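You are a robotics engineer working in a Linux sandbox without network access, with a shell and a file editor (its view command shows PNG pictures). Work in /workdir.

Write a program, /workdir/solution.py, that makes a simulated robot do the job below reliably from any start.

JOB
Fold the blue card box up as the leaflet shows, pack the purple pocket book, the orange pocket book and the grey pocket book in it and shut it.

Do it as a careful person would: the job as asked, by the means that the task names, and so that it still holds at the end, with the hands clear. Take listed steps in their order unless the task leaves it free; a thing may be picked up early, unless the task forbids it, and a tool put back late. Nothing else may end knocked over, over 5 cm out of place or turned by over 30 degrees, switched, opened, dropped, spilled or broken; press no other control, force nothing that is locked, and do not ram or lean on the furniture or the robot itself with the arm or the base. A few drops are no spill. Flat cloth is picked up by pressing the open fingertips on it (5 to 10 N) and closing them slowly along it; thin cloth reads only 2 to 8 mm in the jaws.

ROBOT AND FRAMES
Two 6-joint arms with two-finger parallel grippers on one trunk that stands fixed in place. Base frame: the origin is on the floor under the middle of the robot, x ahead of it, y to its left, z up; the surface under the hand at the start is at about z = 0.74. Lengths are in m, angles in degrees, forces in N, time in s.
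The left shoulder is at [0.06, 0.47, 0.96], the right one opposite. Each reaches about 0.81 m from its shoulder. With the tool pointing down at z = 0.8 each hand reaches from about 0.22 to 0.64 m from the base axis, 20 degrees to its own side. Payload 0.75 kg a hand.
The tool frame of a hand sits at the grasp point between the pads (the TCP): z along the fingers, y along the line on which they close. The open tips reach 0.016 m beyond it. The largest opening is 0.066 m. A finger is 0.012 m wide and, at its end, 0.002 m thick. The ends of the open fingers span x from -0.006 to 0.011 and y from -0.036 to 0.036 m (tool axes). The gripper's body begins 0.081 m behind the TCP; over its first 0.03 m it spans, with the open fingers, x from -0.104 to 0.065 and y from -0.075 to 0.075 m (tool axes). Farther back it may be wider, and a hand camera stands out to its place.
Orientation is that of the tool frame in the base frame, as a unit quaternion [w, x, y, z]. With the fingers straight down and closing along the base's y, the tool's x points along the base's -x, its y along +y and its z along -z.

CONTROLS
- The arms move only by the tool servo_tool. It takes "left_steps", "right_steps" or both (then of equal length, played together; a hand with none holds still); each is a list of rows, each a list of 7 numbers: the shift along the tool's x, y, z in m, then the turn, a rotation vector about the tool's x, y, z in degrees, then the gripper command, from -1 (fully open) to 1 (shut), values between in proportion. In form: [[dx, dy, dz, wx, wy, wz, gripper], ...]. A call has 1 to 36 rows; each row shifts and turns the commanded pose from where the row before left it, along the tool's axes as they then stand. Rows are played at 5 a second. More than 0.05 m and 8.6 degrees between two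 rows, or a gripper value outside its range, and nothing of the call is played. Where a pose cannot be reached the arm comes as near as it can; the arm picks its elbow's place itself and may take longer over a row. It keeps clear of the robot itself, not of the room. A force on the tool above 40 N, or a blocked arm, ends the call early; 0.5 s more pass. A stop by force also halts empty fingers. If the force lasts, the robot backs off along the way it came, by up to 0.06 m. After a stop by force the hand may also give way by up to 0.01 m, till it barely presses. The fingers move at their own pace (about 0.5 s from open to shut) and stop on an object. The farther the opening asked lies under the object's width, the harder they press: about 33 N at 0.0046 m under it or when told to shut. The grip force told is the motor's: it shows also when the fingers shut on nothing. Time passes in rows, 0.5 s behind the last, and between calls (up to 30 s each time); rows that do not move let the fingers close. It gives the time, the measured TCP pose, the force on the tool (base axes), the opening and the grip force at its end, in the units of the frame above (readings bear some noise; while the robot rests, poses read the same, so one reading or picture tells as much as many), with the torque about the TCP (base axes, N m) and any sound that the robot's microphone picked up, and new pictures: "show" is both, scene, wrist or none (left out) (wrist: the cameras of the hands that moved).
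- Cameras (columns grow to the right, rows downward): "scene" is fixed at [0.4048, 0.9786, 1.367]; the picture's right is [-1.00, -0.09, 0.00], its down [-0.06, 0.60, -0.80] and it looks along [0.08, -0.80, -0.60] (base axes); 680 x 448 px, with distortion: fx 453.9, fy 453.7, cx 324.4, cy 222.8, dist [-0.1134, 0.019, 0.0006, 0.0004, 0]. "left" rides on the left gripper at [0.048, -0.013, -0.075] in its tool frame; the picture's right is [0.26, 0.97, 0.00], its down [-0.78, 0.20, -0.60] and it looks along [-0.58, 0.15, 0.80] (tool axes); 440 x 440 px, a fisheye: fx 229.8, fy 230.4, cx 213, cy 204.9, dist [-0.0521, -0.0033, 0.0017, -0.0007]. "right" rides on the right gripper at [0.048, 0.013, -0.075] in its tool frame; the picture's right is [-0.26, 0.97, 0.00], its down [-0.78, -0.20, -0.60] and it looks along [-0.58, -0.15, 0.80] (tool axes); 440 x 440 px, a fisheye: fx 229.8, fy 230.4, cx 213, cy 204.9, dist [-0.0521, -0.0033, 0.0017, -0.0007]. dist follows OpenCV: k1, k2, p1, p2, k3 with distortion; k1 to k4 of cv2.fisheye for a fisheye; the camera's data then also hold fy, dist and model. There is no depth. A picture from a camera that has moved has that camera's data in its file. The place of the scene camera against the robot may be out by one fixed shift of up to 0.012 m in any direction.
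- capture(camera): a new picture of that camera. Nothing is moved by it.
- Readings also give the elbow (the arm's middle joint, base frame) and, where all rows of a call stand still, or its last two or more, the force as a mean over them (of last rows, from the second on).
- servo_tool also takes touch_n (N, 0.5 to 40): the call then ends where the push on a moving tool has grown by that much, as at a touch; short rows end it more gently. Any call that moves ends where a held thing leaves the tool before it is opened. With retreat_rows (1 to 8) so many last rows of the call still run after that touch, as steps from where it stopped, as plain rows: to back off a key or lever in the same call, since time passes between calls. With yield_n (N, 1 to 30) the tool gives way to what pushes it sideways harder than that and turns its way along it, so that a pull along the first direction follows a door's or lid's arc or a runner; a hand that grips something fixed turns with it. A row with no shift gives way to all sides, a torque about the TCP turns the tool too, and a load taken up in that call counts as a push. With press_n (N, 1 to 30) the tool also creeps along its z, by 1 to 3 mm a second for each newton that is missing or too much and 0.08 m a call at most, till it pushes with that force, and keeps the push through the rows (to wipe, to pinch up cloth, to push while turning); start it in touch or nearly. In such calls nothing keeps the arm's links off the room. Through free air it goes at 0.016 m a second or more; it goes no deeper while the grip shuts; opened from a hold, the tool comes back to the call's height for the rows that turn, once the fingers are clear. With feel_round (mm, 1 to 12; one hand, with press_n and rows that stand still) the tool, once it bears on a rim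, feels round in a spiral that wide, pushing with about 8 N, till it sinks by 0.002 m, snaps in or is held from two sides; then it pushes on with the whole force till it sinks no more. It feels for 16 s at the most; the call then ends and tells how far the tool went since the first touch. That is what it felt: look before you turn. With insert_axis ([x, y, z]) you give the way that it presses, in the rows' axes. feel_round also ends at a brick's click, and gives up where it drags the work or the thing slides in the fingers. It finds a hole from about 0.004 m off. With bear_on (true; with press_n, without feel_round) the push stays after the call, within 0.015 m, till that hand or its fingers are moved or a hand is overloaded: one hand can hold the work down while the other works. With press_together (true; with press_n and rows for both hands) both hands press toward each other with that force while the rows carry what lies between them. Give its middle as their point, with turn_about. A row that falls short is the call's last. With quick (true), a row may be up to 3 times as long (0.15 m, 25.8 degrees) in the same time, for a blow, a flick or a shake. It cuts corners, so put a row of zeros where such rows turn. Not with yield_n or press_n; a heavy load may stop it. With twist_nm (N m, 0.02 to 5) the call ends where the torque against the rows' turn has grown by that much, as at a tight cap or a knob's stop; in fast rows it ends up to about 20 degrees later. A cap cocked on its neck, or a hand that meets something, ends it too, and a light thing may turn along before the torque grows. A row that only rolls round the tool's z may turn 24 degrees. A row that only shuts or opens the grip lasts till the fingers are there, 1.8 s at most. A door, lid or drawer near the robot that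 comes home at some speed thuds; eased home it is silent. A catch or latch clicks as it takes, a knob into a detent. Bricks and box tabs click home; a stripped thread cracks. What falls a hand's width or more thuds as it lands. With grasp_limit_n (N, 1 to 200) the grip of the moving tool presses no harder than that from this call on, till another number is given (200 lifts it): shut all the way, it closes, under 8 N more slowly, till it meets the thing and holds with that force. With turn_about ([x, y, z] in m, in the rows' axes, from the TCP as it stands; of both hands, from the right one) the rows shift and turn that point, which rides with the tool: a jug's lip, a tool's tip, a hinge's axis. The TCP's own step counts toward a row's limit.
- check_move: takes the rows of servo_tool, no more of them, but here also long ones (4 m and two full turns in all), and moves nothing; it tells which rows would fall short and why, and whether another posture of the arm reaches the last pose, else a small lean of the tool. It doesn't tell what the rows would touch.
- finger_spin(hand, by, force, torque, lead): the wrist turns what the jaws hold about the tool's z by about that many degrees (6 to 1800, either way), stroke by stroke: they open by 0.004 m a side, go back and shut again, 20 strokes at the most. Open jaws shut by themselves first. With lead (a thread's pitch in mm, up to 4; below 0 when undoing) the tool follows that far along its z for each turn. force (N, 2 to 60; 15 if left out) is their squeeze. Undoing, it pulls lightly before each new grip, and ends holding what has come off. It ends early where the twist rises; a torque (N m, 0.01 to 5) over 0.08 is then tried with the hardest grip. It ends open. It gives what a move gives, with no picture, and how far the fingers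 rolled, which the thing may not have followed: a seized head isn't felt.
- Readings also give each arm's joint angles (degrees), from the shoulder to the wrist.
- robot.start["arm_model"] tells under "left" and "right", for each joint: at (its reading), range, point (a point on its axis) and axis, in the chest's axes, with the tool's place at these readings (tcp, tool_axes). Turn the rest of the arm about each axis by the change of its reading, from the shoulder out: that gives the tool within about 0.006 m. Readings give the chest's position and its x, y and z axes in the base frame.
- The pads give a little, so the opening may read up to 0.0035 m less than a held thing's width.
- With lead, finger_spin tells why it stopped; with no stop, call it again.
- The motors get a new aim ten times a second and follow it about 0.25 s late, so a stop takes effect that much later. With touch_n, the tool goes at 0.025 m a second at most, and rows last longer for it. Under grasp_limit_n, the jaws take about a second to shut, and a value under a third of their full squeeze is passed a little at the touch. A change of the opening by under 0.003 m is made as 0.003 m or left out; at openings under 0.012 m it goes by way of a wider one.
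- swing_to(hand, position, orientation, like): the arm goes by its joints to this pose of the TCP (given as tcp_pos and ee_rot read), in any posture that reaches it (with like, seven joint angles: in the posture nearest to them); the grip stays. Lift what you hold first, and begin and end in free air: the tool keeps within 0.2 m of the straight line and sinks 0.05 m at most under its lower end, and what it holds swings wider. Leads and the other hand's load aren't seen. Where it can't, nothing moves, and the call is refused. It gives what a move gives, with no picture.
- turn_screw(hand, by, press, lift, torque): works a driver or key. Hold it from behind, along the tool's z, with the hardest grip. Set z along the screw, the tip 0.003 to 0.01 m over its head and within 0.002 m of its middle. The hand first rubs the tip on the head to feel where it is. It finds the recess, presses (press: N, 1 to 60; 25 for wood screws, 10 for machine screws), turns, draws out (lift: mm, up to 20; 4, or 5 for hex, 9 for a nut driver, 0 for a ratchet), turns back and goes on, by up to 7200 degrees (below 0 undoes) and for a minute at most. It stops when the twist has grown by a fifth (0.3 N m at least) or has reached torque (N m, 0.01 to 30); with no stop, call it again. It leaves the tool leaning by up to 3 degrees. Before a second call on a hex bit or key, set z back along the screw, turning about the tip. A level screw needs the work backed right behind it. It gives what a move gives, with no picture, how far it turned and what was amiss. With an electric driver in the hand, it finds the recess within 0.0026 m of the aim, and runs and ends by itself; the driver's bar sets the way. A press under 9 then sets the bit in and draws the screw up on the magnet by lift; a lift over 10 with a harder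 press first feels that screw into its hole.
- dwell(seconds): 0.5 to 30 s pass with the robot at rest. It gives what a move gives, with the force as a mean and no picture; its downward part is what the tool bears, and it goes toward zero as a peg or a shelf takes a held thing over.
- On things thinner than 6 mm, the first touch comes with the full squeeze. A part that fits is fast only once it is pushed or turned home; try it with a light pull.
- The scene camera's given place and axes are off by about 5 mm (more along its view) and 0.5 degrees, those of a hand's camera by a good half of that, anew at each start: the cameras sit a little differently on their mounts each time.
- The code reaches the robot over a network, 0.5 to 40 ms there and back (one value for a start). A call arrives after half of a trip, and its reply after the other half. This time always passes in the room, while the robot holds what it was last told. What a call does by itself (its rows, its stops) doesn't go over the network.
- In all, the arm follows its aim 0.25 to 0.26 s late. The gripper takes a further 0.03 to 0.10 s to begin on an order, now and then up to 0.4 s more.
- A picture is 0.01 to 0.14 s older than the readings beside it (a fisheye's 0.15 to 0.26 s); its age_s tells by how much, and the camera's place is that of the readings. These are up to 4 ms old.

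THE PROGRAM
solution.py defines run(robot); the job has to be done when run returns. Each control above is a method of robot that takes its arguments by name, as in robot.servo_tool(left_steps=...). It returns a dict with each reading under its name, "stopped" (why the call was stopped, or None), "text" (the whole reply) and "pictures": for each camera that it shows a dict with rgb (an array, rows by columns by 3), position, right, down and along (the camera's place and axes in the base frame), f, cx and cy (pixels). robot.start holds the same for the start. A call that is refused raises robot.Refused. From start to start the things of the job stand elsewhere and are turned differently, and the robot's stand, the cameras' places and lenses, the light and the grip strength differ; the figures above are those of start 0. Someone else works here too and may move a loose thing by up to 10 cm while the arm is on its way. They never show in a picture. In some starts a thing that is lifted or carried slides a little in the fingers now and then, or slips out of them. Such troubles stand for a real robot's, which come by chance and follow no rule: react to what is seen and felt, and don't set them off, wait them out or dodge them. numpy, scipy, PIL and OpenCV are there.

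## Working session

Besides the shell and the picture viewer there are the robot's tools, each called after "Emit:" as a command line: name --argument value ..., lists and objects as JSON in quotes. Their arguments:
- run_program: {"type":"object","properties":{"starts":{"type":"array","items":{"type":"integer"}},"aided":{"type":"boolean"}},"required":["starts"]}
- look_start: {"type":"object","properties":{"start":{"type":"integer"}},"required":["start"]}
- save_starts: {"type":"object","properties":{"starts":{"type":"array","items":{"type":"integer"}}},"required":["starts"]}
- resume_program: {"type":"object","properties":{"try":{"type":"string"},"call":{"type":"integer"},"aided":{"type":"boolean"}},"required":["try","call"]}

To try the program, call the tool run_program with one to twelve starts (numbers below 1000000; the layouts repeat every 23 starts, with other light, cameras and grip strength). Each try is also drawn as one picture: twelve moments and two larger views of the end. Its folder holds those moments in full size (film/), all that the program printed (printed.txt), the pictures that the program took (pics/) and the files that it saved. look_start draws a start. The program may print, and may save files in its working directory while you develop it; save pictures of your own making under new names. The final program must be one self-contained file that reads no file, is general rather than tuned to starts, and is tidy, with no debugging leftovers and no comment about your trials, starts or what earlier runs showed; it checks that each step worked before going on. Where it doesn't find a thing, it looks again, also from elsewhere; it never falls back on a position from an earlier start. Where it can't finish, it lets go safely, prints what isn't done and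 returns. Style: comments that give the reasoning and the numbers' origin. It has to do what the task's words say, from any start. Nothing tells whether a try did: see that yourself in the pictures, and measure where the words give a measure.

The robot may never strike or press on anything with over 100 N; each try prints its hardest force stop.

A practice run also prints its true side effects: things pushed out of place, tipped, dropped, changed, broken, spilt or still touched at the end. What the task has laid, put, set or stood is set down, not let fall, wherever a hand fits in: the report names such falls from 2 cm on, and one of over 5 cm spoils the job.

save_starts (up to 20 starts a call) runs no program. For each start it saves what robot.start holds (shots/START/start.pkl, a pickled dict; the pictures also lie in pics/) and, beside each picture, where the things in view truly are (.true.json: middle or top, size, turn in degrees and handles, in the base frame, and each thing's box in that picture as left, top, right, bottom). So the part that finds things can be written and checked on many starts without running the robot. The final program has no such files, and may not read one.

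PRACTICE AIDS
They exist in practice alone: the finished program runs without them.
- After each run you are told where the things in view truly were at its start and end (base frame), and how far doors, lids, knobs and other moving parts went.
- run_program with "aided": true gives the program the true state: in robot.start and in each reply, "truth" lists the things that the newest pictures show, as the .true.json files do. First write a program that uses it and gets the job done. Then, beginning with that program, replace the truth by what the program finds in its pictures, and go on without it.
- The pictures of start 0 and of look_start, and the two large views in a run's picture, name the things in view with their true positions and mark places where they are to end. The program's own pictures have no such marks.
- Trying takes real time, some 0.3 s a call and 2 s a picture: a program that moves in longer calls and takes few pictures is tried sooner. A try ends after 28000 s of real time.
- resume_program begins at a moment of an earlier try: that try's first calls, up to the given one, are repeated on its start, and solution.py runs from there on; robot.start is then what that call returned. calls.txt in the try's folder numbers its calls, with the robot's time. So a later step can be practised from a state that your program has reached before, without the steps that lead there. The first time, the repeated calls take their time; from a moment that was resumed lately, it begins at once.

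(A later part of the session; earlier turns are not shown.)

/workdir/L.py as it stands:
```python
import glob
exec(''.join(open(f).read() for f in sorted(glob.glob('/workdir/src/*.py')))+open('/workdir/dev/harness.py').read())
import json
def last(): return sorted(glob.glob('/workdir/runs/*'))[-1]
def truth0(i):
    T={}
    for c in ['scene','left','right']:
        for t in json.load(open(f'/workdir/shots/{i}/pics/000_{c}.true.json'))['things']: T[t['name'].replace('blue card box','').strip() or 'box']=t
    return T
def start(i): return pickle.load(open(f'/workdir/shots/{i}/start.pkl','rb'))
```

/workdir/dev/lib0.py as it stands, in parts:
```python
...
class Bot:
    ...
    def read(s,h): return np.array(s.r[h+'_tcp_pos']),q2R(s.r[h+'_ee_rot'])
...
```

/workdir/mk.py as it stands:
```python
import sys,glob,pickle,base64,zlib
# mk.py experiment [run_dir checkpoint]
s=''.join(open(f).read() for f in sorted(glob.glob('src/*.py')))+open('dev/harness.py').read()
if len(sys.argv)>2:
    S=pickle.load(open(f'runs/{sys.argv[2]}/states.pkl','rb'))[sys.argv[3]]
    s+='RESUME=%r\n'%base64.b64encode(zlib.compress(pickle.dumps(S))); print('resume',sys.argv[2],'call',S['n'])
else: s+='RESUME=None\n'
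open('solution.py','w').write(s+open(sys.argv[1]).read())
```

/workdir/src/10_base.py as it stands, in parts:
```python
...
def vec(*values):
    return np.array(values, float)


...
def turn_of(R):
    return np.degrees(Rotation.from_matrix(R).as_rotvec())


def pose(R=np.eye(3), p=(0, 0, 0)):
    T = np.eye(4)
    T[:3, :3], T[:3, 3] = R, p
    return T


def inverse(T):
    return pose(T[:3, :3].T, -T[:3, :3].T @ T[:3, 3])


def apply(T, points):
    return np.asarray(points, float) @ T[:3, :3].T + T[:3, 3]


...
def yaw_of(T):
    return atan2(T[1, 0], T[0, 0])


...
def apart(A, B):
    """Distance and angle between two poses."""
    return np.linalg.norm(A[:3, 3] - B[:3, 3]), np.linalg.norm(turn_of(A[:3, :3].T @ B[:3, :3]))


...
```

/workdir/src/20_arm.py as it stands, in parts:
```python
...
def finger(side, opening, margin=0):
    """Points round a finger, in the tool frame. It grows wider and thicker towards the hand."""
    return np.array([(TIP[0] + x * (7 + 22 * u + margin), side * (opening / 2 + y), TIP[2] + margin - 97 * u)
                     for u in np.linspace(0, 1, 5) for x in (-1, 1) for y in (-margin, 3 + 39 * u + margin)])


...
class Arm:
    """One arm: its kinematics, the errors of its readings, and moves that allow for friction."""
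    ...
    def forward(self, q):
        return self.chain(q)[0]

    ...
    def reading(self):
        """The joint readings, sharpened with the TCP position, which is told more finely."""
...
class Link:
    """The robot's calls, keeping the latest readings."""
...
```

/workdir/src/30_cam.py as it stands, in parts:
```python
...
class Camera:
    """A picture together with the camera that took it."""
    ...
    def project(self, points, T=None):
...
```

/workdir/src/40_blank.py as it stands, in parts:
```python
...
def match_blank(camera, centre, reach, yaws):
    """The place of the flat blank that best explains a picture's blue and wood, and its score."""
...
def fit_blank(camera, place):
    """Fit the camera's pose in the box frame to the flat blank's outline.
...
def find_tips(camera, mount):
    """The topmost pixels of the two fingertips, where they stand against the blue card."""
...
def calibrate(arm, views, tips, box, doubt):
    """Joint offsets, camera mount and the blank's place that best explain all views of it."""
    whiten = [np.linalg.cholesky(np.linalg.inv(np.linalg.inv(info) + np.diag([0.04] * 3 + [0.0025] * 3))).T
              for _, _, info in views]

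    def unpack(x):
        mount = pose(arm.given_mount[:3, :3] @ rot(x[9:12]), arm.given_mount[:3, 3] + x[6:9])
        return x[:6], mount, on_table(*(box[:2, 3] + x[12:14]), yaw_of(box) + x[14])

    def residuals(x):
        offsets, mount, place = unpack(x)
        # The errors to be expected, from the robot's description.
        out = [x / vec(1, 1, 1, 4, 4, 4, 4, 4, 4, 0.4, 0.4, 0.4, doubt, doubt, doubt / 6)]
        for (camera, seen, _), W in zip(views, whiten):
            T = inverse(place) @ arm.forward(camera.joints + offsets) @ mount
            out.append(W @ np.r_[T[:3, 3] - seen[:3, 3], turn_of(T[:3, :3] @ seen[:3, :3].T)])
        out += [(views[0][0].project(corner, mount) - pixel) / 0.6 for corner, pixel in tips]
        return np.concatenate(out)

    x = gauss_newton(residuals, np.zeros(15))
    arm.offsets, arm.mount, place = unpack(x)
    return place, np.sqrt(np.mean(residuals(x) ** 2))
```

```bash
cd /workdir && cat dev/harness.py dev/job0.py dev/e17.py dev/f1.py; cat src_old/50_survey.py; for d in runs/056*; do echo $d; cat $d/out.txt | cut -c1-200; done; head -5 runs/007*/out.txt | cut -c1-200
```

```text
# ---- dev harness
import pickle, traceback, base64, zlib, time
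np.set_printoptions(precision=2,suppress=True,linewidth=170)
LOG=[];OUT=[];STATES={}
def say(*a): OUT.append('#%d '%Link.n+' '.join(str(x) for x in a))
Link.n=0
_call=Link.call
def _logged(self,control,**kw):
    r=_call(self,control,**kw); Link.n+=1
    for l in r['text'].split('\n'):
        if re.search('sound|click|thud|heard|microph',l): say('SOUND',l[:120])
    LOG.append(dict(n=Link.n,control=control,kw=kw,r=r,arms={k:dict(off=a.offsets,mount=a.mount,cmd=a.command,all=pickle.loads(pickle.dumps({k:v for k,v in a.__dict__.items() if k!='link'}))) for k,a in getattr(self,'arms',{}).items()}))
    return r
Link.call=_logged
_ai=Arm.__init__
def _arm_init(self,link,name):
    _ai(self,link,name); link.__dict__.setdefault('arms',{})[name]=self
Arm.__init__=_arm_init
def tru(link):
    return {t['name'].replace('blue card box','').strip() or 'box':t for t in link.reply.get('truth',[])}
SHORT={'left side':'LS','right side':'RS','left front ear':'LFE','right front ear':'RFE','left back ear':'LBE','right back ear':'RBE','front wall':'FW','wall top':'WT','inner wall':'IW','back wall':'BW','lid':'LID','lid flap':'FL','left lid wing':'LW','right lid wing':'RW'}
def angles(link):
    T=tru(link); s=' '.join('%s=%g'%(v,T[k]['now']) for k,v in SHORT.items() if k in T and abs(T[k]['now'])>0.4)
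    b=T.get('box')
    return s+(' | box %s %g tilt %s'%(b['centre'],b['yaw'],b.get('tilt')) if b else ' | no box')
def checkpoint(name,link,**extra):
    STATES[name]=dict(n=Link.n,arms={k:{a:b for a,b in v.__dict__.items() if a!='link'} for k,v in link.arms.items()},extra=extra)
    STATES[name]=pickle.loads(pickle.dumps(STATES[name])); say('checkpoint',name)
def restore(robot):
    S=pickle.loads(zlib.decompress(base64.b64decode(RESUME))); link=Link(robot); Link.n=S['n']; link.arms={}
    for k,d in S['arms'].items():
        a=Arm.__new__(Arm); a.push=np.zeros(3); a.__dict__.update(d); a.link=link; link.arms[k]=a; a.__dict__.setdefault('aim',a.reading())
    return link,S['extra']
def run(robot):
    try: main(robot)
    except Exception: say(traceback.format_exc()); print('EXC')
    pickle.dump(LOG,open('log.pkl','wb')); pickle.dump(STATES,open('states.pkl','wb')); open('out.txt','w').write('\n'.join(OUT)+'\n')
def rep(arm,box,tag,show='none'):
    g=float(np.clip(1-2*arm.opening/WIDE,-1,1))
    if show!='none': arm.link.call('servo_tool',show=show,**{arm.name+'_steps':[[0.]*6+[g]]})
    r=arm.link.reply; T=inverse(box)@arm.pose(); o=r[arm.name+'_opening']*1000
    f=lambda v:np.round(v,1)
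    say(tag,'tips',f(apply(T,TIP+(0,-o/2,0))),f(apply(T,TIP+(0,o/2,0))),'open %.1f'%o,r[arm.name+'_grasp_force'],'F',np.round(box[:3,:3].T@r.get(arm.name+'_mean force') if 'mean force' in r['text'] else box[:3,:3].T@r[arm.name+'_contact_force']),angles(arm.link))
def tbox(link,box,ref):
    t=tru(link)['box']; return on_table(*(box[:2,3]+np.array(t['centre'][:2])*1000-ref),yaw_of(box))

FLAT={}
def true_box(link,box):
    """dev: the box state from the truth"""
    T=tru(link); P=[];Q=[]
    for k in PANELS:
        if k in T: box.angles[k]=T[k]['now']
    box.place=np.eye(4)
    for k,t in T.items():
        if k in CENTRES: P.append(apply(box.frame(k if k!='box' else 'base'),CENTRES[k])[:2]); Q.append(np.array(t['centre'][:2])*1000)
    P=np.array(P);Q=np.array(Q);p=P-P.mean(0);q=Q-Q.mean(0)
    yaw=atan2((p[:,0]*q[:,1]-p[:,1]*q[:,0]).sum(),(p*q).sum())
    box.place=on_table(*(Q.mean(0)-rot_z(yaw)[:2,:2]@P.mean(0)),yaw)
    return box
CENTRES={'front wall': (0.3, -88.6, 1.5), 'wall top': (0.1, -115.8, 1.5), 'inner wall': (-0.2, -143.0, 1.5), 'back wall': (-0.0, 87.6, 1.5), 'lid': (0.1, 171.2, 1.5), 'lid flap': (-0.2, 249.3, 1.5), 'left side': (-130.4, -0.2, 1.5), 'left front ear': (-130.7, -90.1, 1.5), 'left back ear': (-130.4, 87.4, 1.5), 'left lid wing': (-119.7, 174.1, 1.5), 'box': (0.0, 0.0, 1.5)}
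for _k,_v in list(CENTRES.items()):
    if _k.startswith('left'): CENTRES['right'+_k[4:]]=(-_v[0],_v[1],_v[2])
def true_book(link,c):
    t=tru(link).get(c+' pocket book'); return None if t is None else pose(rot_z(t['yaw']),np.array(t['centre'])*1000-Z*8)
BODY = np.array([(x, y, z) for x in (-104, 65) for y in (-30, 30) for z in (-70, -111)] + [(x*(7+25*u), y*(36+39*u), 16-97*u) for x in (-1,1) for y in (-1,1) for u in (0,.25,.5,.75,1)] + [(x, y, -230) for x in (-40, 40) for y in (-40, 40)], float)
def ease(arm, poses):
    """How much room the arm has left at the tightest of these poses; below 0 it cannot do them."""
    room, last = np.inf, None
    for T in poses:
        q = arm.joints(T, last)
        if q is None:
            return -100.0
        body = apply(T, BODY)
        slab = np.maximum(body[:, 0] - 175, body[:, 2] - 840).min()
        room, last = min(room, *(q - JOINT_MIN), *(JOINT_MAX - q), q[4] - 12, q[2] - 20, slab - 5), q
    return room

class Again(Exception): pass
def again(f):
    def g(self,*a,**k):
        for n in range(4):
            try: return f(self,*a,**k)
            except Again: self.see()
            except Stopped as e:
                say(e); self.arm.rise(40,WIDE); self.arm.rise(100); self.see()
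    return g
class Job:
    handle=0
    def __init__(self, link, arm, box):
        self.link, self.arm, self.box = link, arm, box
    def see(self, *names):
        self.link.call('capture',camera='scene'); true_box(self.link,self.box)
    def rep(self,C,tag,**k): rep(self.arm,C,tag,**k)
    locked=False
    def choose(self, options, poses, pressed=()):
        arm,box=self.arm,self.box
        def merit(option):
            way=poses(option); room=ease(arm,way)
            return room if room<8 else min(room,25)+10-np.abs(arm.joints(way[0])-arm.aim).max()/36
        keep=dict(box.angles); best=max(options,key=merit)
        if merit(best)<0:
            ways=[poses(o) for o in options]; box.angles.update(keep); g=np.arange(-165,166,15)
            pts=np.vstack([apply(box.frame(n),np.c_[np.array(p[3]),np.zeros(len(p[3]))]) for n,p in PANELS.items()])
            first=apply(self.first,np.c_[OUTLINE,0*OUTLINE[:,0]])[:,:2]
            H=cv2.convexHull(first.astype(np.float32)); Fr=cv2.convexHull(np.vstack([first,first+(-300,0),first+(0,300),first+(-300,300)]).astype(np.float32))
            ins=lambda H,P:min(cv2.pointPolygonTest(H,(p[0],p[1]),True) for p in P)
            mid=apply(box.place,(0,50,0))
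            Ms=[pose(p=(x,y,0))@about(mid,rot_z(t)) for x in g for y in g for t in range(-40,41,10)]
            for M in sorted(Ms,key=lambda M:((apply(M,pts)-pts)**2).sum()):
                P=apply(M,pts)
                if P[:,0].min()<min(200,pts[:,0].min()) or ins(H,apply(M,[mid]))<60 or (len(pressed) and ins(H,apply(M,pressed))<10) or ins(Fr,P)<-40: continue
                if any(ease(arm,(M@T for T in way))>9 for way in ways):
                    self.haul(M@box.place) if self.locked else self.drag(M@box.place,10)
                    raise Again()
            raise Failed('out of reach')
        return best
    def over(self,T,opening,height=100):
        arm=self.arm
        if apart(arm.here(),T)[1]>25 or np.linalg.norm((arm.here()-T)[:2,3])>25:
            arm.rise(height); arm.travel(pose(p=Z*(TABLE+height-apply(T,TIP)[2]))@T,opening)
    @again
    def stroke(self,name,goal,far=46,edge=None,kink=False):
        arm,box=self.arm,self.box; C=box.crease(name,Y*186*('wing' in name))
        ex,_,h=apply(inverse(C),edge() if edge else apply(box.frame(name),PANELS[name][1]*(PANELS[name][2]+depth(name))+Z*1.5))
        Lf=np.hypot(ex,h); th=atan2(h,ex)
        d=max(min(far,5),min(far,WIDE-(3.5 if name=='wall top' else 5)-max(0,ex)-1.5*sin(th))); top=45 if th<42 else 35
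        reached=lambda phi: phi+np.degrees(np.arcsin(min(1,(h+d*sin(phi))/Lf)))
        while reached(top)>goal and top>10: top-=1
        O=lambda phi: d*cos(phi)+Lf*cos(reached(phi)-phi)-2.5*sin(phi)
        most=top+88+np.degrees(np.arcsin(min(1,(d*cos(top)-2.5*sin(top)-1.3)/Lf))); g=min(goal,most)
        end=max(12.5,(d*sin(g)+1.5+2.3*cos(g))/sin(g-top) if g>top+90 else d*cos(top)+Lf*cos(g-top)-2.5*sin(top))
        grip=max(O(top)-12,end,30,d*cos(top)+12)
        def P(phi,o,up=0,drift=0,f=None):
            f=f or flip
            return C@tool_at((-d-1.8-drift,0,1.3+up),rot_y(-phi)@axes(-Z,f*X),TIP+(0,-f*(o/2+1.8),0))
        flip=self.choose((1,-1),lambda f:[P(0,WIDE,100,0,f)]+[P(a,WIDE,0,0,f) for a in np.linspace(0,top,5)]+[P(top,20,0,0,f)],apply(C,[(0,0,0),(-d,0,0)]))
        p0=-2.3 if h<6 else 0; F=vec(0,0,-21)
        self.over(P(p0,WIDE),WIDE)
        if apply(arm.here(),TIP)[2]>TABLE+70: arm.follow([(P(p0,WIDE,65),WIDE)])
        arm.move(P(p0,WIDE,4),WIDE,speed=15,within=1.0)
        arm.follow([(P(p0,WIDE),None)],speed=1.5)
        arm.follow([(P(p0,WIDE),None)],push=-Z*11)
        dr=0.07*top; o0=max(O(0),grip)
        arm.follow([(P(p0,o0),grip)],rest=6,push=-Z*11,grasp_limit_n=5); o1=arm.gap()
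        arm.follow([(P(0,o0),None)],push=F,turn_speed=1.2); F=F-C[:3,0]*3
        arm.follow([(P(phi,max(O(phi),grip),0,0.07*phi),None) for phi in np.linspace(0,top,31 if h<10 else 16 if th<42 else 8)],push=F,grasp_limit_n=9 if h<10 else 6)
        free=arm.gap()<grip+2; self.rep(C,'top %d d=%.1f o0=%.1f/%.1f O=%.1f'%(top,d,o1,O(0),O(top)))
        if free and h>15 and grip>end+3:
            arm.follow([(P(top,o,0,dr),o) for o in np.arange(end,grip-3,4)[::-1]],push=F,rest=1,grasp_limit_n=15); self.rep(C,'closed g=%.0f end=%.1f'%(g,end))
        done=g==goal and h>15 and end>12.5 and arm.gap()<end+2
        if h>15 or not free: self.link.call('dwell',seconds=6 if g==goal and free else 3)
        arm.follow([(P(top,arm.gap()+4,0,dr),None)]+[(P(top,min(WIDE,o+6),0,dr),o) for o in np.arange(WIDE,max(12,arm.gap()+3),-6)[::-1]],push=(0,0,-12))
        arm.follow([(P(phi,WIDE,0,0.07*phi),WIDE) for phi in np.linspace(top,0,8)],push=(0,0,-6),turn_speed=7)
        arm.follow([(P(0,WIDE,6),WIDE),(P(0,WIDE,70),WIDE)],speed=20)
        say(angles(self.link))
        return done
    def flap(self,name,goal,**kw):
        for n in range(7):
            self.see()
            if self.box.angles[name]>0.664*(goal-14)-3 or self.stroke(name,goal,**kw): break
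        self.see()
    @again
    def ear(self,name,goal,pitch):
        arm,box=self.arm,self.box; self.see()
        side,outward,crease,_=PANELS[name]; s=PANELS[side][1]; th=box.angles[name]; box.angles[side]=np.clip(box.angles[side],85,89)
        def G(a,up=0,p=0,f=None):
            f=f or flip; box.angles[name]=a
            T=inverse(box.place)@box.frame(name)@tool_at(s*(137+up)+outward*(crease+34)+Z*CARD/2,axes(-s,f*Z))
            return box.place@about(s*106.5+outward*64,rot(np.cross(outward,Z)*p))@T
        flip=self.choose((1,-1),lambda f:[G(th,60,0,f)]+[G(a,0,0,f) for a in np.linspace(th,goal,7)])
        self.over(G(th,60),24,90)
        arm.move(G(th,22),24,within=1.5); arm.follow([(G(th),None)],speed=8)
        arm.follow([(G(th),0)],rest=2,grasp_limit_n=200); self.rep(box.place,'grip')
        arm.follow([(G(th+(goal-th)*u,0,pitch*u**.5),None) for u in np.linspace(0,1,26)[1:]]); self.rep(box.place,'turned')
        self.link.call('dwell',seconds=5)
        back=0.664*(goal-14) if goal>th else goal+13
        arm.follow([(G(goal+(back-goal)*u,0,pitch*(1-u)),None) for u in np.linspace(0,1,9)[1:]],turn_speed=8.4)
        arm.follow([(G(back),20)],rest=1); arm.follow([(G(back,50),None)]); say(angles(self.link))
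    def drag(self,goal,force=15):
        arm,box=self.arm,self.box; self.see(); start=box.place
        def D(u,up=0,f=None): return blend(start,goal,u)@tool_at((0,self.handle,CARD-0.2+up),rot_z(spin if f is None else f)@DOWN)
        spin=self.choose((0,180),lambda f:[D(0,100,f),D(0,0,f),D(.5,0,f),D(1,0,f)])
        self.over(D(0),WIDE); arm.move(D(0,4),WIDE); arm.follow([(D(0),None)],speed=2)
        arm.follow([(D(0),None),(D(1),None)],push=-Z*force+0.4*force*unit(goal[:3,3]-start[:3,3]),speed=8,turn_speed=3); self.rep(goal,'dragged')
        arm.follow([(D(1),None),(D(1,70),None)]); say('drag',goal[:2,3],yaw_of(goal),angles(self.link))
    def roll(self,lean=15):
        arm,box=self.arm,self.box; self.see(); a=box.angles; t1,w0,u0=a['front wall'],a['wall top'],a['wall top']+a['inner wall']
        def P(t,u,o,l=0,up=0,r=32,f=None):
            f=f or flip; a['front wall']=t; a['wall top']=min(90,u-u0+w0); a['inner wall']=u-a['wall top']
            p=apply(box.frame('inner wall'),(0,-118.9-r,0))+Z*up
            return tool_at(p,box.place[:3,:3]@rot_x(l)@axes(-Z,f*Y),TIP+(0,f*o/2,0))
        flip=self.choose((1,-1),lambda f:[P(t1,u0,50,lean,up=30,f=f),P(90,180,12,f=f)])
        self.over(P(t1,u0,43,lean),43,115); arm.move(P(t1,u0,43,lean,up=15),43,within=1.5); arm.follow([(P(t1,u0,43,lean),None)],speed=4); self.rep(box.place,'touch')
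        for t,u,o,l in ((t1+6,92,43,lean),(70,95,43,lean),(78,93,43,lean),(85,88,43,lean),(90,88,43,lean*.7),(90,100,43,lean*.3),(90,115,39,0),(90,135,32,0),(90,150,25,0),(90,165,18,0)):
            arm.follow([(P(t,max(u,u0+8),o,l),o)],speed=4,grasp_limit_n=200); self.rep(box.place,'push')
        arm.follow([(P(90,180,10),0)],rest=3); self.rep(box.place,'shut')
        self.link.call('dwell',seconds=3)
        arm.follow([(P(90,180,10),24)],rest=2); self.rep(box.place,'open'); arm.follow([(arm.here(),WIDE)]); arm.rise(100); say(angles(self.link))
    def true_book(self,name):
        self.link.call('capture',camera='scene'); t=tru(self.link)[name+' pocket book']; return pose(rot_z(t['yaw']),np.array(t['centre'])*1000-Z*8)
    def carry(self,arm,B,goals,depth=11):
        best=None
        for al,t in sorted(((al,t) for al in range(-35,36,5) for t in (-10,-5,0,5,10)),key=lambda v:abs(v[0])+4*abs(v[1])):
            for f in (1,-1):
                H=tool_at((0,0,17-depth),rot_y(t)@rot_x(al)@axes(-Z,f*X))
                for G in goals:
                    for G in (G,G@pose(rot_z(180))):
                        e=min(ease(arm,[P@H,pose(p=Z*70)@P@H]) for P in (B,G))
                        if e>3 and (best is None or e>best[0]): best=(e,H,G,al,t)
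            if best: break
        e,H,G,al,t=best; say('carry',e,al,t); up=lambda h:pose(p=Z*h)
        arm.rise(110); arm.travel(up(70)@B@H,WIDE); arm.move(up(20)@B@H,WIDE,within=1.5); arm.follow([(B@H,None)],speed=8)
        arm.follow([(B@H,0)],rest=5,grasp_limit_n=20); say('book gap',arm.gap())
        arm.follow([(up(70)@B@H,None)]); arm.travel(up(70)@G@H); arm.move(up(8)@G@H,within=1.5); arm.follow([(up(-1)@G@H,None)],speed=4)
        arm.follow([(G@H,59)],rest=2); arm.follow([(up(70)@G@H,None)])
    @again
    def lift(self):
        arm,box=self.arm,self.box; self.see(); a=box.angles; f0=a['lid flap']
        def G(lam,fl,up=0,f=None):
            f=f or flip; a['back wall']=min(lam,90); a['lid']=lam-a['back wall']; a['lid flap']=fl
            return box.frame('lid flap')@tool_at((0,255+up,1.5),axes(-Y,f*Z))
        path=[(l,np.interp(l,[0,5,20,85],[f0,f0+20,115,50])) for l in np.arange(0,86,5)]
        flip=self.choose((1,-1),lambda f:[G(0,f0,60,f)]+[G(l,fl,0,f) for l,fl in path[::2]])
        self.over(G(0,f0,60),24); arm.move(G(0,f0,22),24,within=1.5); arm.follow([(G(0,f0),None)],speed=8)
        arm.follow([(G(0,f0),0)],rest=2,grasp_limit_n=200); self.rep(box.place,'grip')
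        for k in (1,4,7,12): arm.follow([(G(*p),None) for p in path[k:k+(3 if k<7 else 5 if k<12 else 9)]],speed=8); self.rep(box.place,'lift')
        self.link.call('dwell',seconds=3)
        arm.follow([(G(l,135-l),None) for l in range(80,44,-5)],speed=15); self.rep(box.place,'back')
        arm.follow([(G(45,90),24)],rest=1); arm.follow([(G(45,90,40),None)]); say(angles(self.link))
    @again
    def shut(self):
        arm,box=self.arm,self.box; self.see(); a=box.angles; l0=a['back wall']+a['lid']*0.7
        def P(lam,o,lean=0,up=0,back=0,r=25,f=None):
            f=f or flip; a['back wall']=min(lam,90); a['lid']=lam-a['back wall']
            F=inverse(box.place)@box.frame('lid'); ridge=apply(F,(0,230,0))
            p=apply(F,(0,230-r,0)) if lam>90 else ridge-Z*r
            return box.place@tool_at(p+Z*up+Y*back,rot_x(lean)@axes(-Z,f*Y),TIP+(0,f*o/2,0))
        flip=self.choose((1,-1),lambda f:[P(l0,WIDE,0,50,12,f=f),P(90,WIDE,f=f),P(160,28,17,f=f),P(180,28,f=f)])
        self.over(P(l0,WIDE,0,0,12),WIDE,190); arm.move(P(l0,WIDE,0,0,12),WIDE); self.rep(box.place,'behind')
        for lo,hi in ((l0,70),(70,90),(90,105),(105,125),(125,140)):
            arm.follow([(P(l,WIDE),None) for l in np.linspace(lo,hi,6)],speed=8); self.rep(box.place,'push')
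        for l,o,lean in ((148,45,10),(154,28,17),(160,28,17),(166,28,17),(172,40,-10),(178,40,-10)):
            arm.follow([(P(l,o,lean),o)],speed=5); self.rep(box.place,'tuck')
        arm.follow([(P(180,40,-10),None)],push=-12*Z); self.rep(box.place,'press'); self.link.call('dwell',seconds=5)
        arm.rise(70); say(angles(self.link)); arm.rise(170); say(angles(self.link))
    @again
    def ridge(self):
        arm,box=self.arm,self.box; self.see()
        def P(up,f=None):
            f=f or flip
            return tool_at(apply(box.frame('wall top'),(0,-118.9,1.5))+Z*(up+1.5), box.place[:3,:3]@axes(-Z,f*X))
        flip=self.choose((1,-1),lambda f:[P(50,f),P(0,f)])
        self.over(P(0),WIDE,110); arm.move(P(6),WIDE,within=1.0); arm.follow([(P(0),None)],speed=2)
        for F in (8,16,25):
            arm.follow([(P(-1),None)],push=-Z*F,rest=2); self.rep(box.place,'ridge %d'%F)
        self.link.call('dwell',seconds=2)
        arm.follow([(P(5),None),(P(60),None)]); say(angles(self.link))
    def haul(self,goal):
        arm,box=self.arm,self.box; self.see(); start=box.place
        def D(u,up=0,f=None): return blend(start,goal,u)@tool_at((0,-60.7,22+up),axes(-Z,(f or flip)*Y))
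        flip=self.choose((1,-1),lambda f:[D(0,80,f),D(0,0,f),D(.5,0,f),D(1,0,f)])
        self.over(D(0),30); arm.move(D(0,38),30,within=2); arm.follow([(D(0),None)],speed=10); arm.follow([(D(0),0)],rest=2,grasp_limit_n=200)
        arm.follow([(D(1),None)],speed=10,turn_speed=3); self.rep(goal,'hauled')
        arm.follow([(D(1),30)],rest=1); arm.follow([(D(1,70),None)])
def main(robot):
    link,ex=restore(robot); arm=link.arms['left']; J=Job(link,arm,Box(ex['box'])); box=J.box; a=box.angles
    J.see()
    def P(z,y=-60.7,l=0,f=None):
        f=f or flip
        return box.place@tool_at((0,y,z),rot_x(l)@axes(-Z,f*Y))
    flip=J.choose((1,-1),lambda f:[P(100,f=f),P(10,f=f)])
    J.over(P(60),30,110); arm.move(P(62),30,within=1.0); arm.follow([(P(25),None)],speed=8)
    arm.follow([(P(25),0)],rest=6,grasp_limit_n=10); J.rep(box.place,'pinch')
    for z in (23,21,19,17,14):
        arm.follow([(P(z),0)],speed=1); J.rep(box.place,'down'); say(a and [tru(link)[k]['now'] for k in ('front wall','wall top','inner wall')])
    arm.follow([(P(16),24)],rest=2); J.rep(box.place,'open'); arm.rise(100)
    J.ridge()
    checkpoint('clicked',link,box=box.place)
def main(robot):
    J=Bench(robot); J.find_things()
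    pickle.dump(dict(free=J.table.free,air=J.table.air,books=J.books,place=J.box.place),open('map.pkl','wb'))
    for c in PACKING_ORDER:
        B=J.inspect(c,J.books[c]); T=true_book(J.link,c)
        say(c,T[:2,3],'far',(J.books[c]-T)[:2,3],'near',None if B is None else ((B-T)[:2,3],round((yaw_of(B)-yaw_of(T)+90)%180-90)))
# ------------------------------------------------------------------- finding the blank, calibrating

DOWN = axes(-Z, Y)


def tool_at(point, R, local=TIP):
    """The tool pose with orientation R that puts a point of the tool at a given place."""
    return pose(R, np.asarray(point, float) - R @ local)


def reachable(arm, T, margin=4.0):
    q = arm.joints(T)
    return q is not None and (q > JOINT_MIN + margin).all() and (q < JOINT_MAX - margin).all() and q[4] > 12


def view_blank(arm, box):
    """One picture of the flat blank, with the camera's pose in the box frame as fitted to it."""
    camera = arm.look()
    _, rough = match_blank(camera, box[:2, 3], vec(60, 60), yaw_of(box) + np.arange(-12, 13, 2))
    seen, info, agreeing = fit_blank(camera, inverse(rough) @ camera.pose)
    return (camera, seen, info) if agreeing > 120 else None


def survey(arm, box):
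    """Look at the blank from several postures and calibrate the arm on it."""
    middle = apply(box, (0, 25, 0))
    heading = rot_z(atan2(*(middle - arm.shoulder)[1::-1]))
    views, tips = [], []
    # Lean of the tool (about the radial and the tangential axis), its spin, its distance.
    for lean, spin, distance in (((0, 0), 0, 200), ((0, -30), 0, 190), ((35, 0), -60, 160), ((0, 15), -85, 130),
                                 ((-35, 0), 0, 160), ((-20, -15), 85, 150), ((0, 15), 60, 130), ((0, 0), 0, 100)):
        R = heading @ rot((*lean, 0)) @ rot_z(spin) @ DOWN
        T = tool_at(middle, R, vec(-10, 0, distance))
        if reachable(arm, T):
            arm.move(T, 50, speed=45, turn_speed=8)
            view = view_blank(arm, box)
            if view:
                views.append(view)
                tips += find_tips(view[0], arm.mount)
    box, misfit = calibrate(arm, views, tips, box)
    say(len(views), len(tips), misfit, arm.offsets, arm.mount[:3, 3], box[:3, 3], yaw_of(box))
    return box


runs/056_start21
#19 left 8 14 4.444629012698701 [-0.03  0.27 -0.54  0.36  1.1   1.08] [ 51.1  -14.28 -77.29]
#19 Traceback (most recent call last):
  File "solution.py", line 1150, in run
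    try: main(robot)
         ~~~~^^^^^^^
  File "solution.py", line 1182, in main
    J=Bench(robot); J.find_things()
                    ~~~~~~~~~~~~~^^
  File "solution.py", line 963, in find_things
    place, cameras = self.survey(self.left, place, 30)
                     ~~~~~~~~~~~^^^^^^^^^^^^^^^^^^^^^^
  File "solution.py", line 955, in survey
    raise Failed("the views of the blank do not agree")
<run_path>.Failed: the views of the blank do not agree

runs/056_start4
#19 left 8 14 4.601371262897476 [-0.14 -0.25  0.27 -0.05 -0.15 -0.54] [ 50.24 -11.64 -76.88]
#19 Traceback (most recent call last):
  File "solution.py", line 1150, in run
    try: main(robot)
         ~~~~^^^^^^^
  File "solution.py", line 1182, in main
    J=Bench(robot); J.find_things()
                    ~~~~~~~~~~~~~^^
  File "solution.py", line 963, in find_things
    place, cameras = self.survey(self.left, place, 30)
                     ~~~~~~~~~~~^^^^^^^^^^^^^^^^^^^^^^
  File "solution.py", line 955, in survey
    raise Failed("the views of the blank do not agree")
<run_path>.Failed: the views of the blank do not agree

runs/056_start5
#19 left 8 14 4.166003992448584 [-0.07 -0.05  0.03  3.05 -0.01 -1.64] [ 47.94 -13.39 -70.06]
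#19 Traceback (most recent call last):
  File "solution.py", line 1150, in run
    try: main(robot)
         ~~~~^^^^^^^
  File "solution.py", line 1182, in main
    J=Bench(robot); J.find_things()
                    ~~~~~~~~~~~~~^^
  File "solution.py", line 963, in find_things
    place, cameras = self.survey(self.left, place, 30)
                     ~~~~~~~~~~~^^^^^^^^^^^^^^^^^^^^^^
  File "solution.py", line 955, in survey
    raise Failed("the views of the blank do not agree")
<run_path>.Failed: the views of the blank do not agree

runs/056_start8
#19 left 8 14 7.3368827464911455 [ 0.02 -0.16  0.05  0.87  0.61  1.71] [ 45.79 -11.56 -70.71]
#19 Traceback (most recent call last):
  File "solution.py", line 1150, in run
    try: main(robot)
         ~~~~^^^^^^^
  File "solution.py", line 1182, in main
    J=Bench(robot); J.find_things()
                    ~~~~~~~~~~~~~^^
  File "solution.py", line 963, in find_things
    place, cameras = self.survey(self.left, place, 30)
                     ~~~~~~~~~~~^^^^^^^^^^^^^^^^^^^^^^
  File "solution.py", line 955, in survey
    raise Failed("the views of the blank do not agree")
<run_path>.Failed: the views of the blank do not agree

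#16 8 14 4.414919936955132 [-0.14 -0.08  0.15 -0.07 -0.15 -0.57] [ 50.35 -11.7  -77.01] [368.26 157.66 740.  ] -73.45732345250973
#16 checkpoint cal
#20 above tips [-124.58   -0.32   58.07] [-164.47   -0.47    6.75] open 65.0 0.1 F [2.6, -1.1, -5.4]  | box [0.367, 0.157, 0.741] -74 tilt 0
#22 z3 tips [-124.07   -0.9    54.25] [-164.32   -0.53    3.21] open 65.0 0.0 F [-2.3, 0.8, 2.8]  | box [0.367, 0.157, 0.741] -74 tilt 0
#24 z1 tips [-123.6    -0.73   53.99] [-163.7    -0.67    2.83] open 65.0 0.1 F [-2.9, -0.5, 2.5]  | box [0.367, 0.157, 0.741] -74 tilt 0
```

```bash
cd /workdir && cat > t5.py <<'EOF'
from L import *
import sys
class R: pass
def load(d,name='left'):
    i=int(d.split('start')[-1])
    LOG=pickle.load(open(d+'/log.pkl','rb'))
    r=R(); r.start=start(i); link=Link(r); arm=Arm(link,name)
    return LOG,link,arm,i
def cam_of(e,link,arm):
    link.reply={**link.reply,**e['r']}
    camera=Camera(e['r']['pictures'][arm.name]); camera.joints=arm.reading(); camera.opening=e['r'][arm.name+'_opening']*1000
    camera.pose=arm.pose()@arm.mount; camera.rgb=camera.raw.copy()
    for side in (-1,1):
        px=camera.project(finger(side,camera.opening,3),arm.mount); cv2.fillConvexPoly(camera.rgb,cv2.convexHull(px.astype(np.int32)),(0,0,0))
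    return camera
if __name__=='__main__':
  for d in sorted(glob.glob('runs/056*')):
    LOG,link,arm,i=load(d)
    scene=Camera([e for e in LOG if e['control']=='capture'][0]['r']['pictures']['scene'])
    _,place=match_blank(scene,vec(430,50),vec(250,550),np.arange(0,360,4))
    views=[];tips=[]
    for e in LOG:
        if 'left' in e['r'].get('pictures',{}):
            c=cam_of(e,link,arm)
            _,rough=match_blank(c,place[:2,3],vec(110,110),yaw_of(place)+np.arange(-12,13,2))
            s,info,n=fit_blank(c,rough); views.append((c,s,info)); tips+=find_tips(c,arm.mount)
    pl,m=calibrate(arm,views,tips,place,30); print(d,m)
    for c,s,info in views:
        T=inverse(pl)@arm.forward(c.joints+arm.offsets)@arm.mount
        mid=apply(inverse(s),(0,25,0))
        print('  ',T[:3,3]-s[:3,3],turn_of(T[:3,:3]@s[:3,:3].T),'mid',apply(T,mid)-(0,25,0))
    print('  tips',np.round([np.abs(views[0][0].project(c,arm.mount)-p).max() for c,p in tips],1))
EOF
python3 t5.py
```

```text
runs/056_start21 4.444629012698701
   [-0.84  0.32 -0.23] [-0.03 -0.09  0.  ] mid [-0.42  0.17 -0.22]
   [ 0.35 -0.    0.04] [-0.05 -0.01 -0.12] mid [0.06 0.01 0.16]
   [-0.67  0.83 -0.8 ] [-0.19 -0.18 -0.04] mid [-0.04  0.08 -0.33]
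   [-0.23 -0.09  0.3 ] [-0.03 -0.09  0.03] mid [ 0.04 -0.2   0.23]
   [ 0.44  0.35 -0.26] [-0.07  0.17  0.02] mid [-0.17  0.05  0.08]
   [-0.88 -0.18  0.16] [ 0.03 -0.15 -0.  ] mid [-0.27 -0.05  0.04]
   [-1.21  0.01 -0.96] [ 0.01 -0.27  0.08] mid [-0.26  0.15 -0.6 ]
   [-0.5   0.35 -0.04] [-0.09 -0.08  0.02] mid [-0.24  0.08  0.01]
  tips [ 0.3  0.2  4.1 17.4  0.2 14.8  0.1  0.2  0.2  0.3  0.5  0.1  0.3  0.4]
runs/056_start4 4.601371262897476
   [-0.13 -0.31 -0.29] [ 0.03 -0.13  0.02] mid [ 0.46 -0.13 -0.13]
   [-0.04  0.13 -0.72] [-0.07 -0.08 -0.03] mid [ 0.31 -0.21 -0.61]
   [-0.15  0.01 -0.18] [ 0.04 -0.06  0.03] mid [ 0.01  0.19 -0.1 ]
   [-1.37  0.24  0.05] [ 0.05 -0.27 -0.08] mid [-0.53  0.39  0.08]
   [-0.87 -0.13 -0.63] [ 0.03 -0.2  -0.06] mid [-0.25 -0.19 -0.18]
   [ 0.02 -0.29  0.05] [-0.01  0.01 -0.  ] mid [-0.01 -0.34  0.04]
   [-0.91 -0.18  0.06] [-0.02 -0.1  -0.04] mid [-0.55 -0.2  -0.02]
   [-0.56  0.59 -0.08] [-0.04 -0.15 -0.01] mid [-0.1   0.47  0.06]
  tips [ 0.8  0.2 25.2  3.4  0.2  0.2  0.4  0.3  0.1  0.1  0.3  5.9  0.3  0.2]
runs/056_start5 4.166003992448584
   [ 2.89 -0.43 -0.53] [ 0.01  0.39 -0.02] mid [ 1.06 -0.37 -0.36]
   [-0.36 -0.59 -0.12] [-0.01 -0.03 -0.07] mid [-0.04 -0.59 -0.18]
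   [ 1.2  -0.27 -0.83] [0.06 0.27 0.03] mid [ 0.19 -0.11 -0.32]
   [0.56 0.56 0.37] [-0.07  0.16 -0.03] mid [-0.    0.31  0.26]
   [ 0.19 -0.08  0.31] [ 0.12  0.02 -0.03] mid [0.14 0.26 0.39]
   [ 0.37 -0.48  0.  ] [0.1  0.07 0.06] mid [ 0.07 -0.07  0.06]
   [ 0.43  0.48 -0.51] [-0.09  0.18 -0.01] mid [-0.2   0.18 -0.26]
   [ 1.23 -0.03 -0.46] [0.02 0.32 0.08] mid [ 0.22 -0.   -0.33]
  tips [12.2  0.7 16.3  0.4  0.4  0.2  0.4  0.4  0.   0.2  0.5  0.4  0.1  0.2]
runs/056_start8 7.3368827464911455
   [-0.63  0.18 -0.33] [-0.   -0.07  0.01] mid [-0.28  0.17 -0.35]
   [ 0.54  0.11 -0.18] [-0.03  0.1  -0.13] mid [-0.2   0.15  0.02]
   [-0.2   0.26 -0.52] [-0.1  -0.09  0.06] mid [ 0.22 -0.05 -0.26]
   [-2.06 -0.65  0.33] [ 0.06 -0.35 -0.02] mid [-0.52 -0.37  0.02]
   [ 0.14  0.23 -0.14] [-0.1   0.06 -0.02] mid [-0.08 -0.08  0.03]
   [-0.31 -0.11  0.35] [ 0.03 -0.05  0.06] mid [-0.06 -0.05  0.29]
   [-1.64 -1.26 -0.51] [ 0.2  -0.29  0.17] mid [-0.24 -0.28 -0.44]
   [-0.45  0.31  0.1 ] [-0.06 -0.11 -0.04] mid [-0.18  0.13  0.15]
  tips [33.7  6.1  1.2  0.3  0.4  0.3  0.8  0.6  1.1  0.2  0.   1.3  0.6  0.2]
```

```bash
cd /workdir && python3 - <<'EOF'
import re
p='src/40_blank.py'; s=open(p).read()
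s=s.replace('''    """Joint offsets, camera mount and the blank's place that best explain all views of it."""''','''    """Find the joint offsets, camera mount and blank's place that best explain all views of it.

    Returns that place, and how far the worst of the views puts the blank from it."""''')
s=s.replace('''    return place, np.sqrt(np.mean(residuals(x) ** 2))
''','''    return place, max(apart(place, arm.forward(camera.joints + arm.offsets) @ arm.mount @ inverse(seen))[0]
                      for camera, seen, _ in views)
''')
open(p,'w').write(s)
EOF
python3 mk.py dev/f1.py
```

```text
(no output)
```

Emit:
run_program --starts '[5,8,4]' --aided true

```text
start 5: the program ran to its end; ended at 113 s after 66 calls; force stops 0; side effects: none; picture: runs/057_start5/film.png
truly, at the start (base frame, m): blue card box middle [0.381, 0.414, 0.741], turned -109.0 degrees; purple pocket book middle [0.481, 0.163, 0.748], turned -104.0 degrees; blue card box inside top [0.383, 0.413, 0.743], turned -109.0 degrees; orange pocket book middle [0.403, 0.043, 0.748], turned 153.0 degrees; grey pocket book middle [0.42, -0.129, 0.748], turned 119.0 degrees; letter i block middle [0.304, -0.028, 0.752], turned -76.0 degrees; blue card box right side middle [0.338, 0.29, 0.741], turned to 0.0 degrees (shut 90.0, open 0.0); blue card box right back ear middle [0.421, 0.262, 0.741], turned to 0.0 degrees (shut 90.0, open 0.0); blue card box back wall middle [0.464, 0.385, 0.741], turned to -0.0 degrees (shut 90.0, open 0.0); blue card box right front ear middle [0.253, 0.319, 0.741], turned to -0.0 degrees (shut 90.0, open 0.0); blue card box front wall middle [0.297, 0.442, 0.741], turned to -0.0 degrees (shut 90.0, open 0.0); blue card box wall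 top middle [0.272, 0.451, 0.741], turned to -0.0 degrees (shut 90.0, open 0.0); blue card box right lid wing middle [0.507, 0.244, 0.741], turned to 0.0 degrees (shut 90.0, open 0.0); blue card box lid middle [0.543, 0.358, 0.741], turned to -0.0 degrees (shut 90.0, open 0.0); blue card box inner wall middle [0.246, 0.46, 0.741], turned to -0.0 degrees (shut 90.0, open 0.0); blue card box left side middle [0.423, 0.537, 0.741], turned to 0.0 degrees (shut 90.0, open 0.0)
truly, at the end (base frame, m): blue card box middle [0.381, 0.414, 0.741], turned -109.0 degrees; purple pocket book middle [0.481, 0.163, 0.748], turned -104.0 degrees; blue card box inside top [0.383, 0.413, 0.743], turned -109.0 degrees; orange pocket book middle [0.403, 0.043, 0.748], turned 153.0 degrees; grey pocket book middle [0.42, -0.129, 0.748], turned 119.0 degrees; letter i block middle [0.304, -0.028, 0.752], turned -76.0 degrees; blue card box right back ear middle [0.421, 0.262, 0.741], turned to 0.0 degrees (shut 90.0, open 0.0); blue card box right lid wing middle [0.507, 0.244, 0.741], turned to 0.0 degrees (shut 90.0, open 0.0); blue card box right side middle [0.338, 0.29, 0.741], turned to 0.0 degrees (shut 90.0, open 0.0); letter r block middle [0.556, -0.157, 0.752], turned -84.0 degrees; blue card box right front ear middle [0.253, 0.319, 0.741], turned to -0.0 degrees (shut 90.0, open 0.0); star block middle [0.626, -0.151, 0.752], turned -83.0 degrees; letter x block middle [0.689, -0.075, 0.752], turned -83.0 degrees; blue card box back wall middle [0.464, 0.385, 0.741], turned to -0.0 degrees (shut 90.0, open 0.0); blue card box lid middle [0.543, 0.358, 0.741], turned to -0.0 degrees (shut 90.0, open 0.0); blue card box lid flap middle [0.617, 0.332, 0.741], turned to 0.0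 degrees (shut 90.0, open 0.0)
truly, parts that move: blue card box right side turns from 90 (shut) to 0 (open) degrees: 0 at the start, 0 to 0 on the way, 0 at the end; blue card box right back ear turns from 90 (shut) to 0 (open) degrees: 0 at the start, 0 to 0 on the way, 0 at the end; blue card box back wall turns from 90 (shut) to 0 (open) degrees: -0 at the start, -0 to -0 on the way, -0 at the end; blue card box right front ear turns from 90 (shut) to 0 (open) degrees: -0 at the start, -0 to -0 on the way, -0 at the end; blue card box front wall turns from 90 (shut) to 0 (open) degrees: -0 at the start, -0 to -0 on the way, -0 at the end; blue card box wall top turns from 90 (shut) to 0 (open) degrees: -0 at the start, -0 to -0 on the way, -0 at the end; blue card box right lid wing turns from 90 (shut) to 0 (open) degrees: 0 at the start, 0 to 0 on the way, 0 at the end; blue card box lid turns from 90 (shut) to 0 (open) degrees: -0 at the start, -0 to -0 on the way, -0 at the end
EXC

start 8: the program ran to its end; ended at 63 s after 37 calls; force stops 0; side effects: none; picture: runs/057_start8/film.png
truly, at the start (base frame, m): blue card box middle [0.47, 0.047, 0.741], turned 66.0 degrees; purple pocket book middle [0.59, -0.184, 0.748], turned 111.0 degrees; blue card box inside top [0.469, 0.047, 0.743], turned 66.0 degrees; orange pocket book middle [0.402, -0.191, 0.748], turned 105.0 degrees; grey pocket book middle [0.325, -0.317, 0.748], turned 49.0 degrees; letter i block middle [0.28, -0.232, 0.752], turned -81.0 degrees; blue card box lid middle [0.314, 0.117, 0.741], turned to -0.0 degrees (shut 90.0, open 0.0); blue card box left lid wing middle [0.262, 0.009, 0.741], turned to 0.0 degrees (shut 90.0, open 0.0); blue card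 box lid flap middle [0.242, 0.149, 0.741], turned to 0.0 degrees (shut 90.0, open 0.0); letter r block middle [0.52, -0.383, 0.752], turned -89.0 degrees; blue card box back wall middle [0.39, 0.083, 0.741], turned to -0.0 degrees (shut 90.0, open 0.0); blue card box left back ear middle [0.337, -0.036, 0.741], turned to 0.0 degrees (shut 90.0, open 0.0); blue card box left front ear middle [0.499, -0.109, 0.741], turned to -0.0 degrees (shut 90.0, open 0.0); blue card box left side middle [0.417, -0.073, 0.741], turned to 0.0 degrees (shut 90.0, open 0.0); star block middle [0.59, -0.383, 0.752], turned -88.0 degrees; blue card box right lid wing middle [0.36, 0.227, 0.741], turned to 0.0 degrees (shut 90.0, open 0.0)
truly, at the end (base frame, m): blue card box middle [0.47, 0.047, 0.741], turned 66.0 degrees; purple pocket book middle [0.59, -0.184, 0.748], turned 111.0 degrees; blue card box inside top [0.469, 0.047, 0.743], turned 66.0 degrees; orange pocket book middle [0.402, -0.191, 0.748], turned 105.0 degrees; grey pocket book middle [0.325, -0.317, 0.748], turned 49.0 degrees; blue card box back wall middle [0.39, 0.083, 0.741], turned to -0.0 degrees (shut 90.0, open 0.0); blue card box left back ear middle [0.337, -0.036, 0.741], turned to 0.0 degrees (shut 90.0, open 0.0); blue card box left side middle [0.417, -0.073, 0.741], turned to 0.0 degrees (shut 90.0, open 0.0); blue card box lid middle [0.314, 0.117, 0.741], turned to -0.0 degrees (shut 90.0, open 0.0); blue card box front wall middle [0.551, 0.011, 0.741], turned to -0.0 degrees (shut 90.0, open 0.0); blue card box right back ear middle [0.443, 0.202, 0.741], turned to 0.0 degrees (shut 90.0, open 0.0); blue card box right side middle [0.524, 0.166, 0.741], turned to 0.0 degrees (shut 90.0,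 open 0.0); blue card box wall top middle [0.576, -0.001, 0.741], turned to -0.0 degrees (shut 90.0, open 0.0); blue card box left lid wing middle [0.262, 0.009, 0.741], turned to 0.0 degrees (shut 90.0, open 0.0); blue card box left front ear middle [0.499, -0.109, 0.741], turned to -0.0 degrees (shut 90.0, open 0.0); blue card box inner wall middle [0.6, -0.012, 0.741], turned to -0.0 degrees (shut 90.0, open 0.0)
truly, parts that move: blue card box lid turns from 90 (shut) to 0 (open) degrees: -0 at the start, -0 to -0 on the way, -0 at the end; blue card box left lid wing turns from 90 (shut) to 0 (open) degrees: 0 at the start, 0 to 0 on the way, 0 at the end; blue card box lid flap turns from 90 (shut) to 0 (open) degrees: 0 at the start, 0 to 0 on the way, 0 at the end; blue card box back wall turns from 90 (shut) to 0 (open) degrees: -0 at the start, -0 to -0 on the way, -0 at the end; blue card box left back ear turns from 90 (shut) to 0 (open) degrees: 0 at the start, 0 to 0 on the way, 0 at the end; blue card box left front ear turns from 90 (shut) to 0 (open) degrees: -0 at the start, -0 to -0 on the way, -0 at the end; blue card box left side turns from 90 (shut) to 0 (open) degrees: 0 at the start, 0 to 0 on the way, 0 at the end; blue card box right lid wing turns from 90 (shut) to 0 (open) degrees: 0 at the start, 0 to 0 on the way, 0 at the end
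EXC

start 4: the program ran to its end; ended at 118 s after 68 calls; force stops 0; side effects: none; picture: runs/057_start4/film.png
truly, at the start (base frame, m): blue card box middle [0.367, 0.157, 0.741], turned -74.0 degrees; purple pocket book middle [0.413, -0.101, 0.748], turned 72.0 degrees; blue card box inside top [0.369, 0.157, 0.743], turned -74.0 degrees; orange pocket book middle [0.335, -0.221, 0.748], turned 152.0 degrees; grey pocket book middle [0.337, -0.456, 0.748], turned 105.0 degrees; blue card box right front ear middle [0.318, 0.006, 0.741], turned to -0.0 degrees (shut 90.0, open 0.0); blue card box right side middle [0.404, 0.031, 0.741], turned to 0.0 degrees (shut 90.0, open 0.0); blue card box front wall middle [0.283, 0.132, 0.741], turned to -0.0 degrees (shut 90.0, open 0.0); blue card box wall top middle [0.256, 0.124, 0.741], turned to -0.0 degrees (shut 90.0, open 0.0); blue card box inner wall middle [0.231, 0.117, 0.741], turned to -0.0 degrees (shut 90.0, open 0.0); blue card box right back ear middle [0.488, 0.056, 0.741], turned to 0.0 degrees (shut 90.0, open 0.0); blue card box back wall middle [0.452, 0.182, 0.741], turned to -0.0 degrees (shut 90.0, open 0.0); blue card box left front ear middle [0.244, 0.257, 0.741], turned to -0.0 degrees (shut 90.0, open 0.0); blue card box left side middle [0.33, 0.282, 0.741], turned to 0.0 degrees (shut 90.0, open 0.0); letter i block middle [0.245, -0.217, 0.752], turned -88.0 degrees; blue card box right lid wing middle [0.568, 0.091, 0.741], turned to 0.0 degrees (shut 90.0, open 0.0)
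truly, at the end (base frame, m): blue card box middle [0.367, 0.157, 0.741], turned -74.0 degrees; purple pocket book middle [0.413, -0.101, 0.748], turned 72.0 degrees; blue card box inside top [0.369, 0.157, 0.743], turned -74.0 degrees; orange pocket book middle [0.335, -0.221, 0.748], turned 152.0 degrees; grey pocket book middle [0.337, -0.456, 0.748], turned 105.0 degrees; letter i block middle [0.245, -0.217, 0.752], turned -88.0 degrees; letter r block middle [0.466, -0.393, 0.752], turned -95.0 degrees; blue card box right front ear middle [0.318, 0.006, 0.741], turned to -0.0 degrees (shut 90.0, open 0.0); star block middle [0.536, -0.401, 0.752], turned -94.0 degrees; blue card box right side middle [0.404, 0.031, 0.741], turned to 0.0 degrees (shut 90.0, open 0.0); blue card box left side middle [0.33, 0.282, 0.741], turned to 0.0 degrees (shut 90.0, open 0.0); letter x block middle [0.613, -0.339, 0.752], turned -94.0 degrees; blue card box left back ear middle [0.415, 0.307, 0.741], turned to 0.0 degrees (shut 90.0, open 0.0); blue card box left front ear middle [0.244, 0.257, 0.741], turned to -0.0 degrees (shut 90.0, open 0.0); letter i block middle [0.605, -0.409, 0.752], turned -95.0 degrees; blue card box right back ear middle [0.488, 0.056, 0.741], turned to 0.0 degrees (shut 90.0, open 0.0)
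truly, parts that move: blue card box right front ear turns from 90 (shut) to 0 (open) degrees: -0 at the start, -0 to -0 on the way, -0 at the end; blue card box right side turns from 90 (shut) to 0 (open) degrees: 0 at the start, 0 to 0 on the way, 0 at the end; blue card box front wall turns from 90 (shut) to 0 (open) degrees: -0 at the start, -0 to -0 on the way, -0 at the end; blue card box wall top turns from 90 (shut) to 0 (open) degrees: -0 at the start, -0 to -0 on the way, -0 at the end; blue card box inner wall turns from 90 (shut) to 0 (open) degrees: -0 at the start, -0 to -0 on the way, -0 at the end; blue card box right back ear turns from 90 (shut) to 0 (open) degrees: 0 at the start, 0 to 0 on the way, 0 at the end; blue card box back wall turns from 90 (shut) to 0 (open) degrees: -0 at the start, -0 to -0 on the way, -0 at the end; blue card box left front ear turns from 90 (shut) to 0 (open) degrees: -0 at the start, -0 to -0 on the way, -0 at the end
EXC
```

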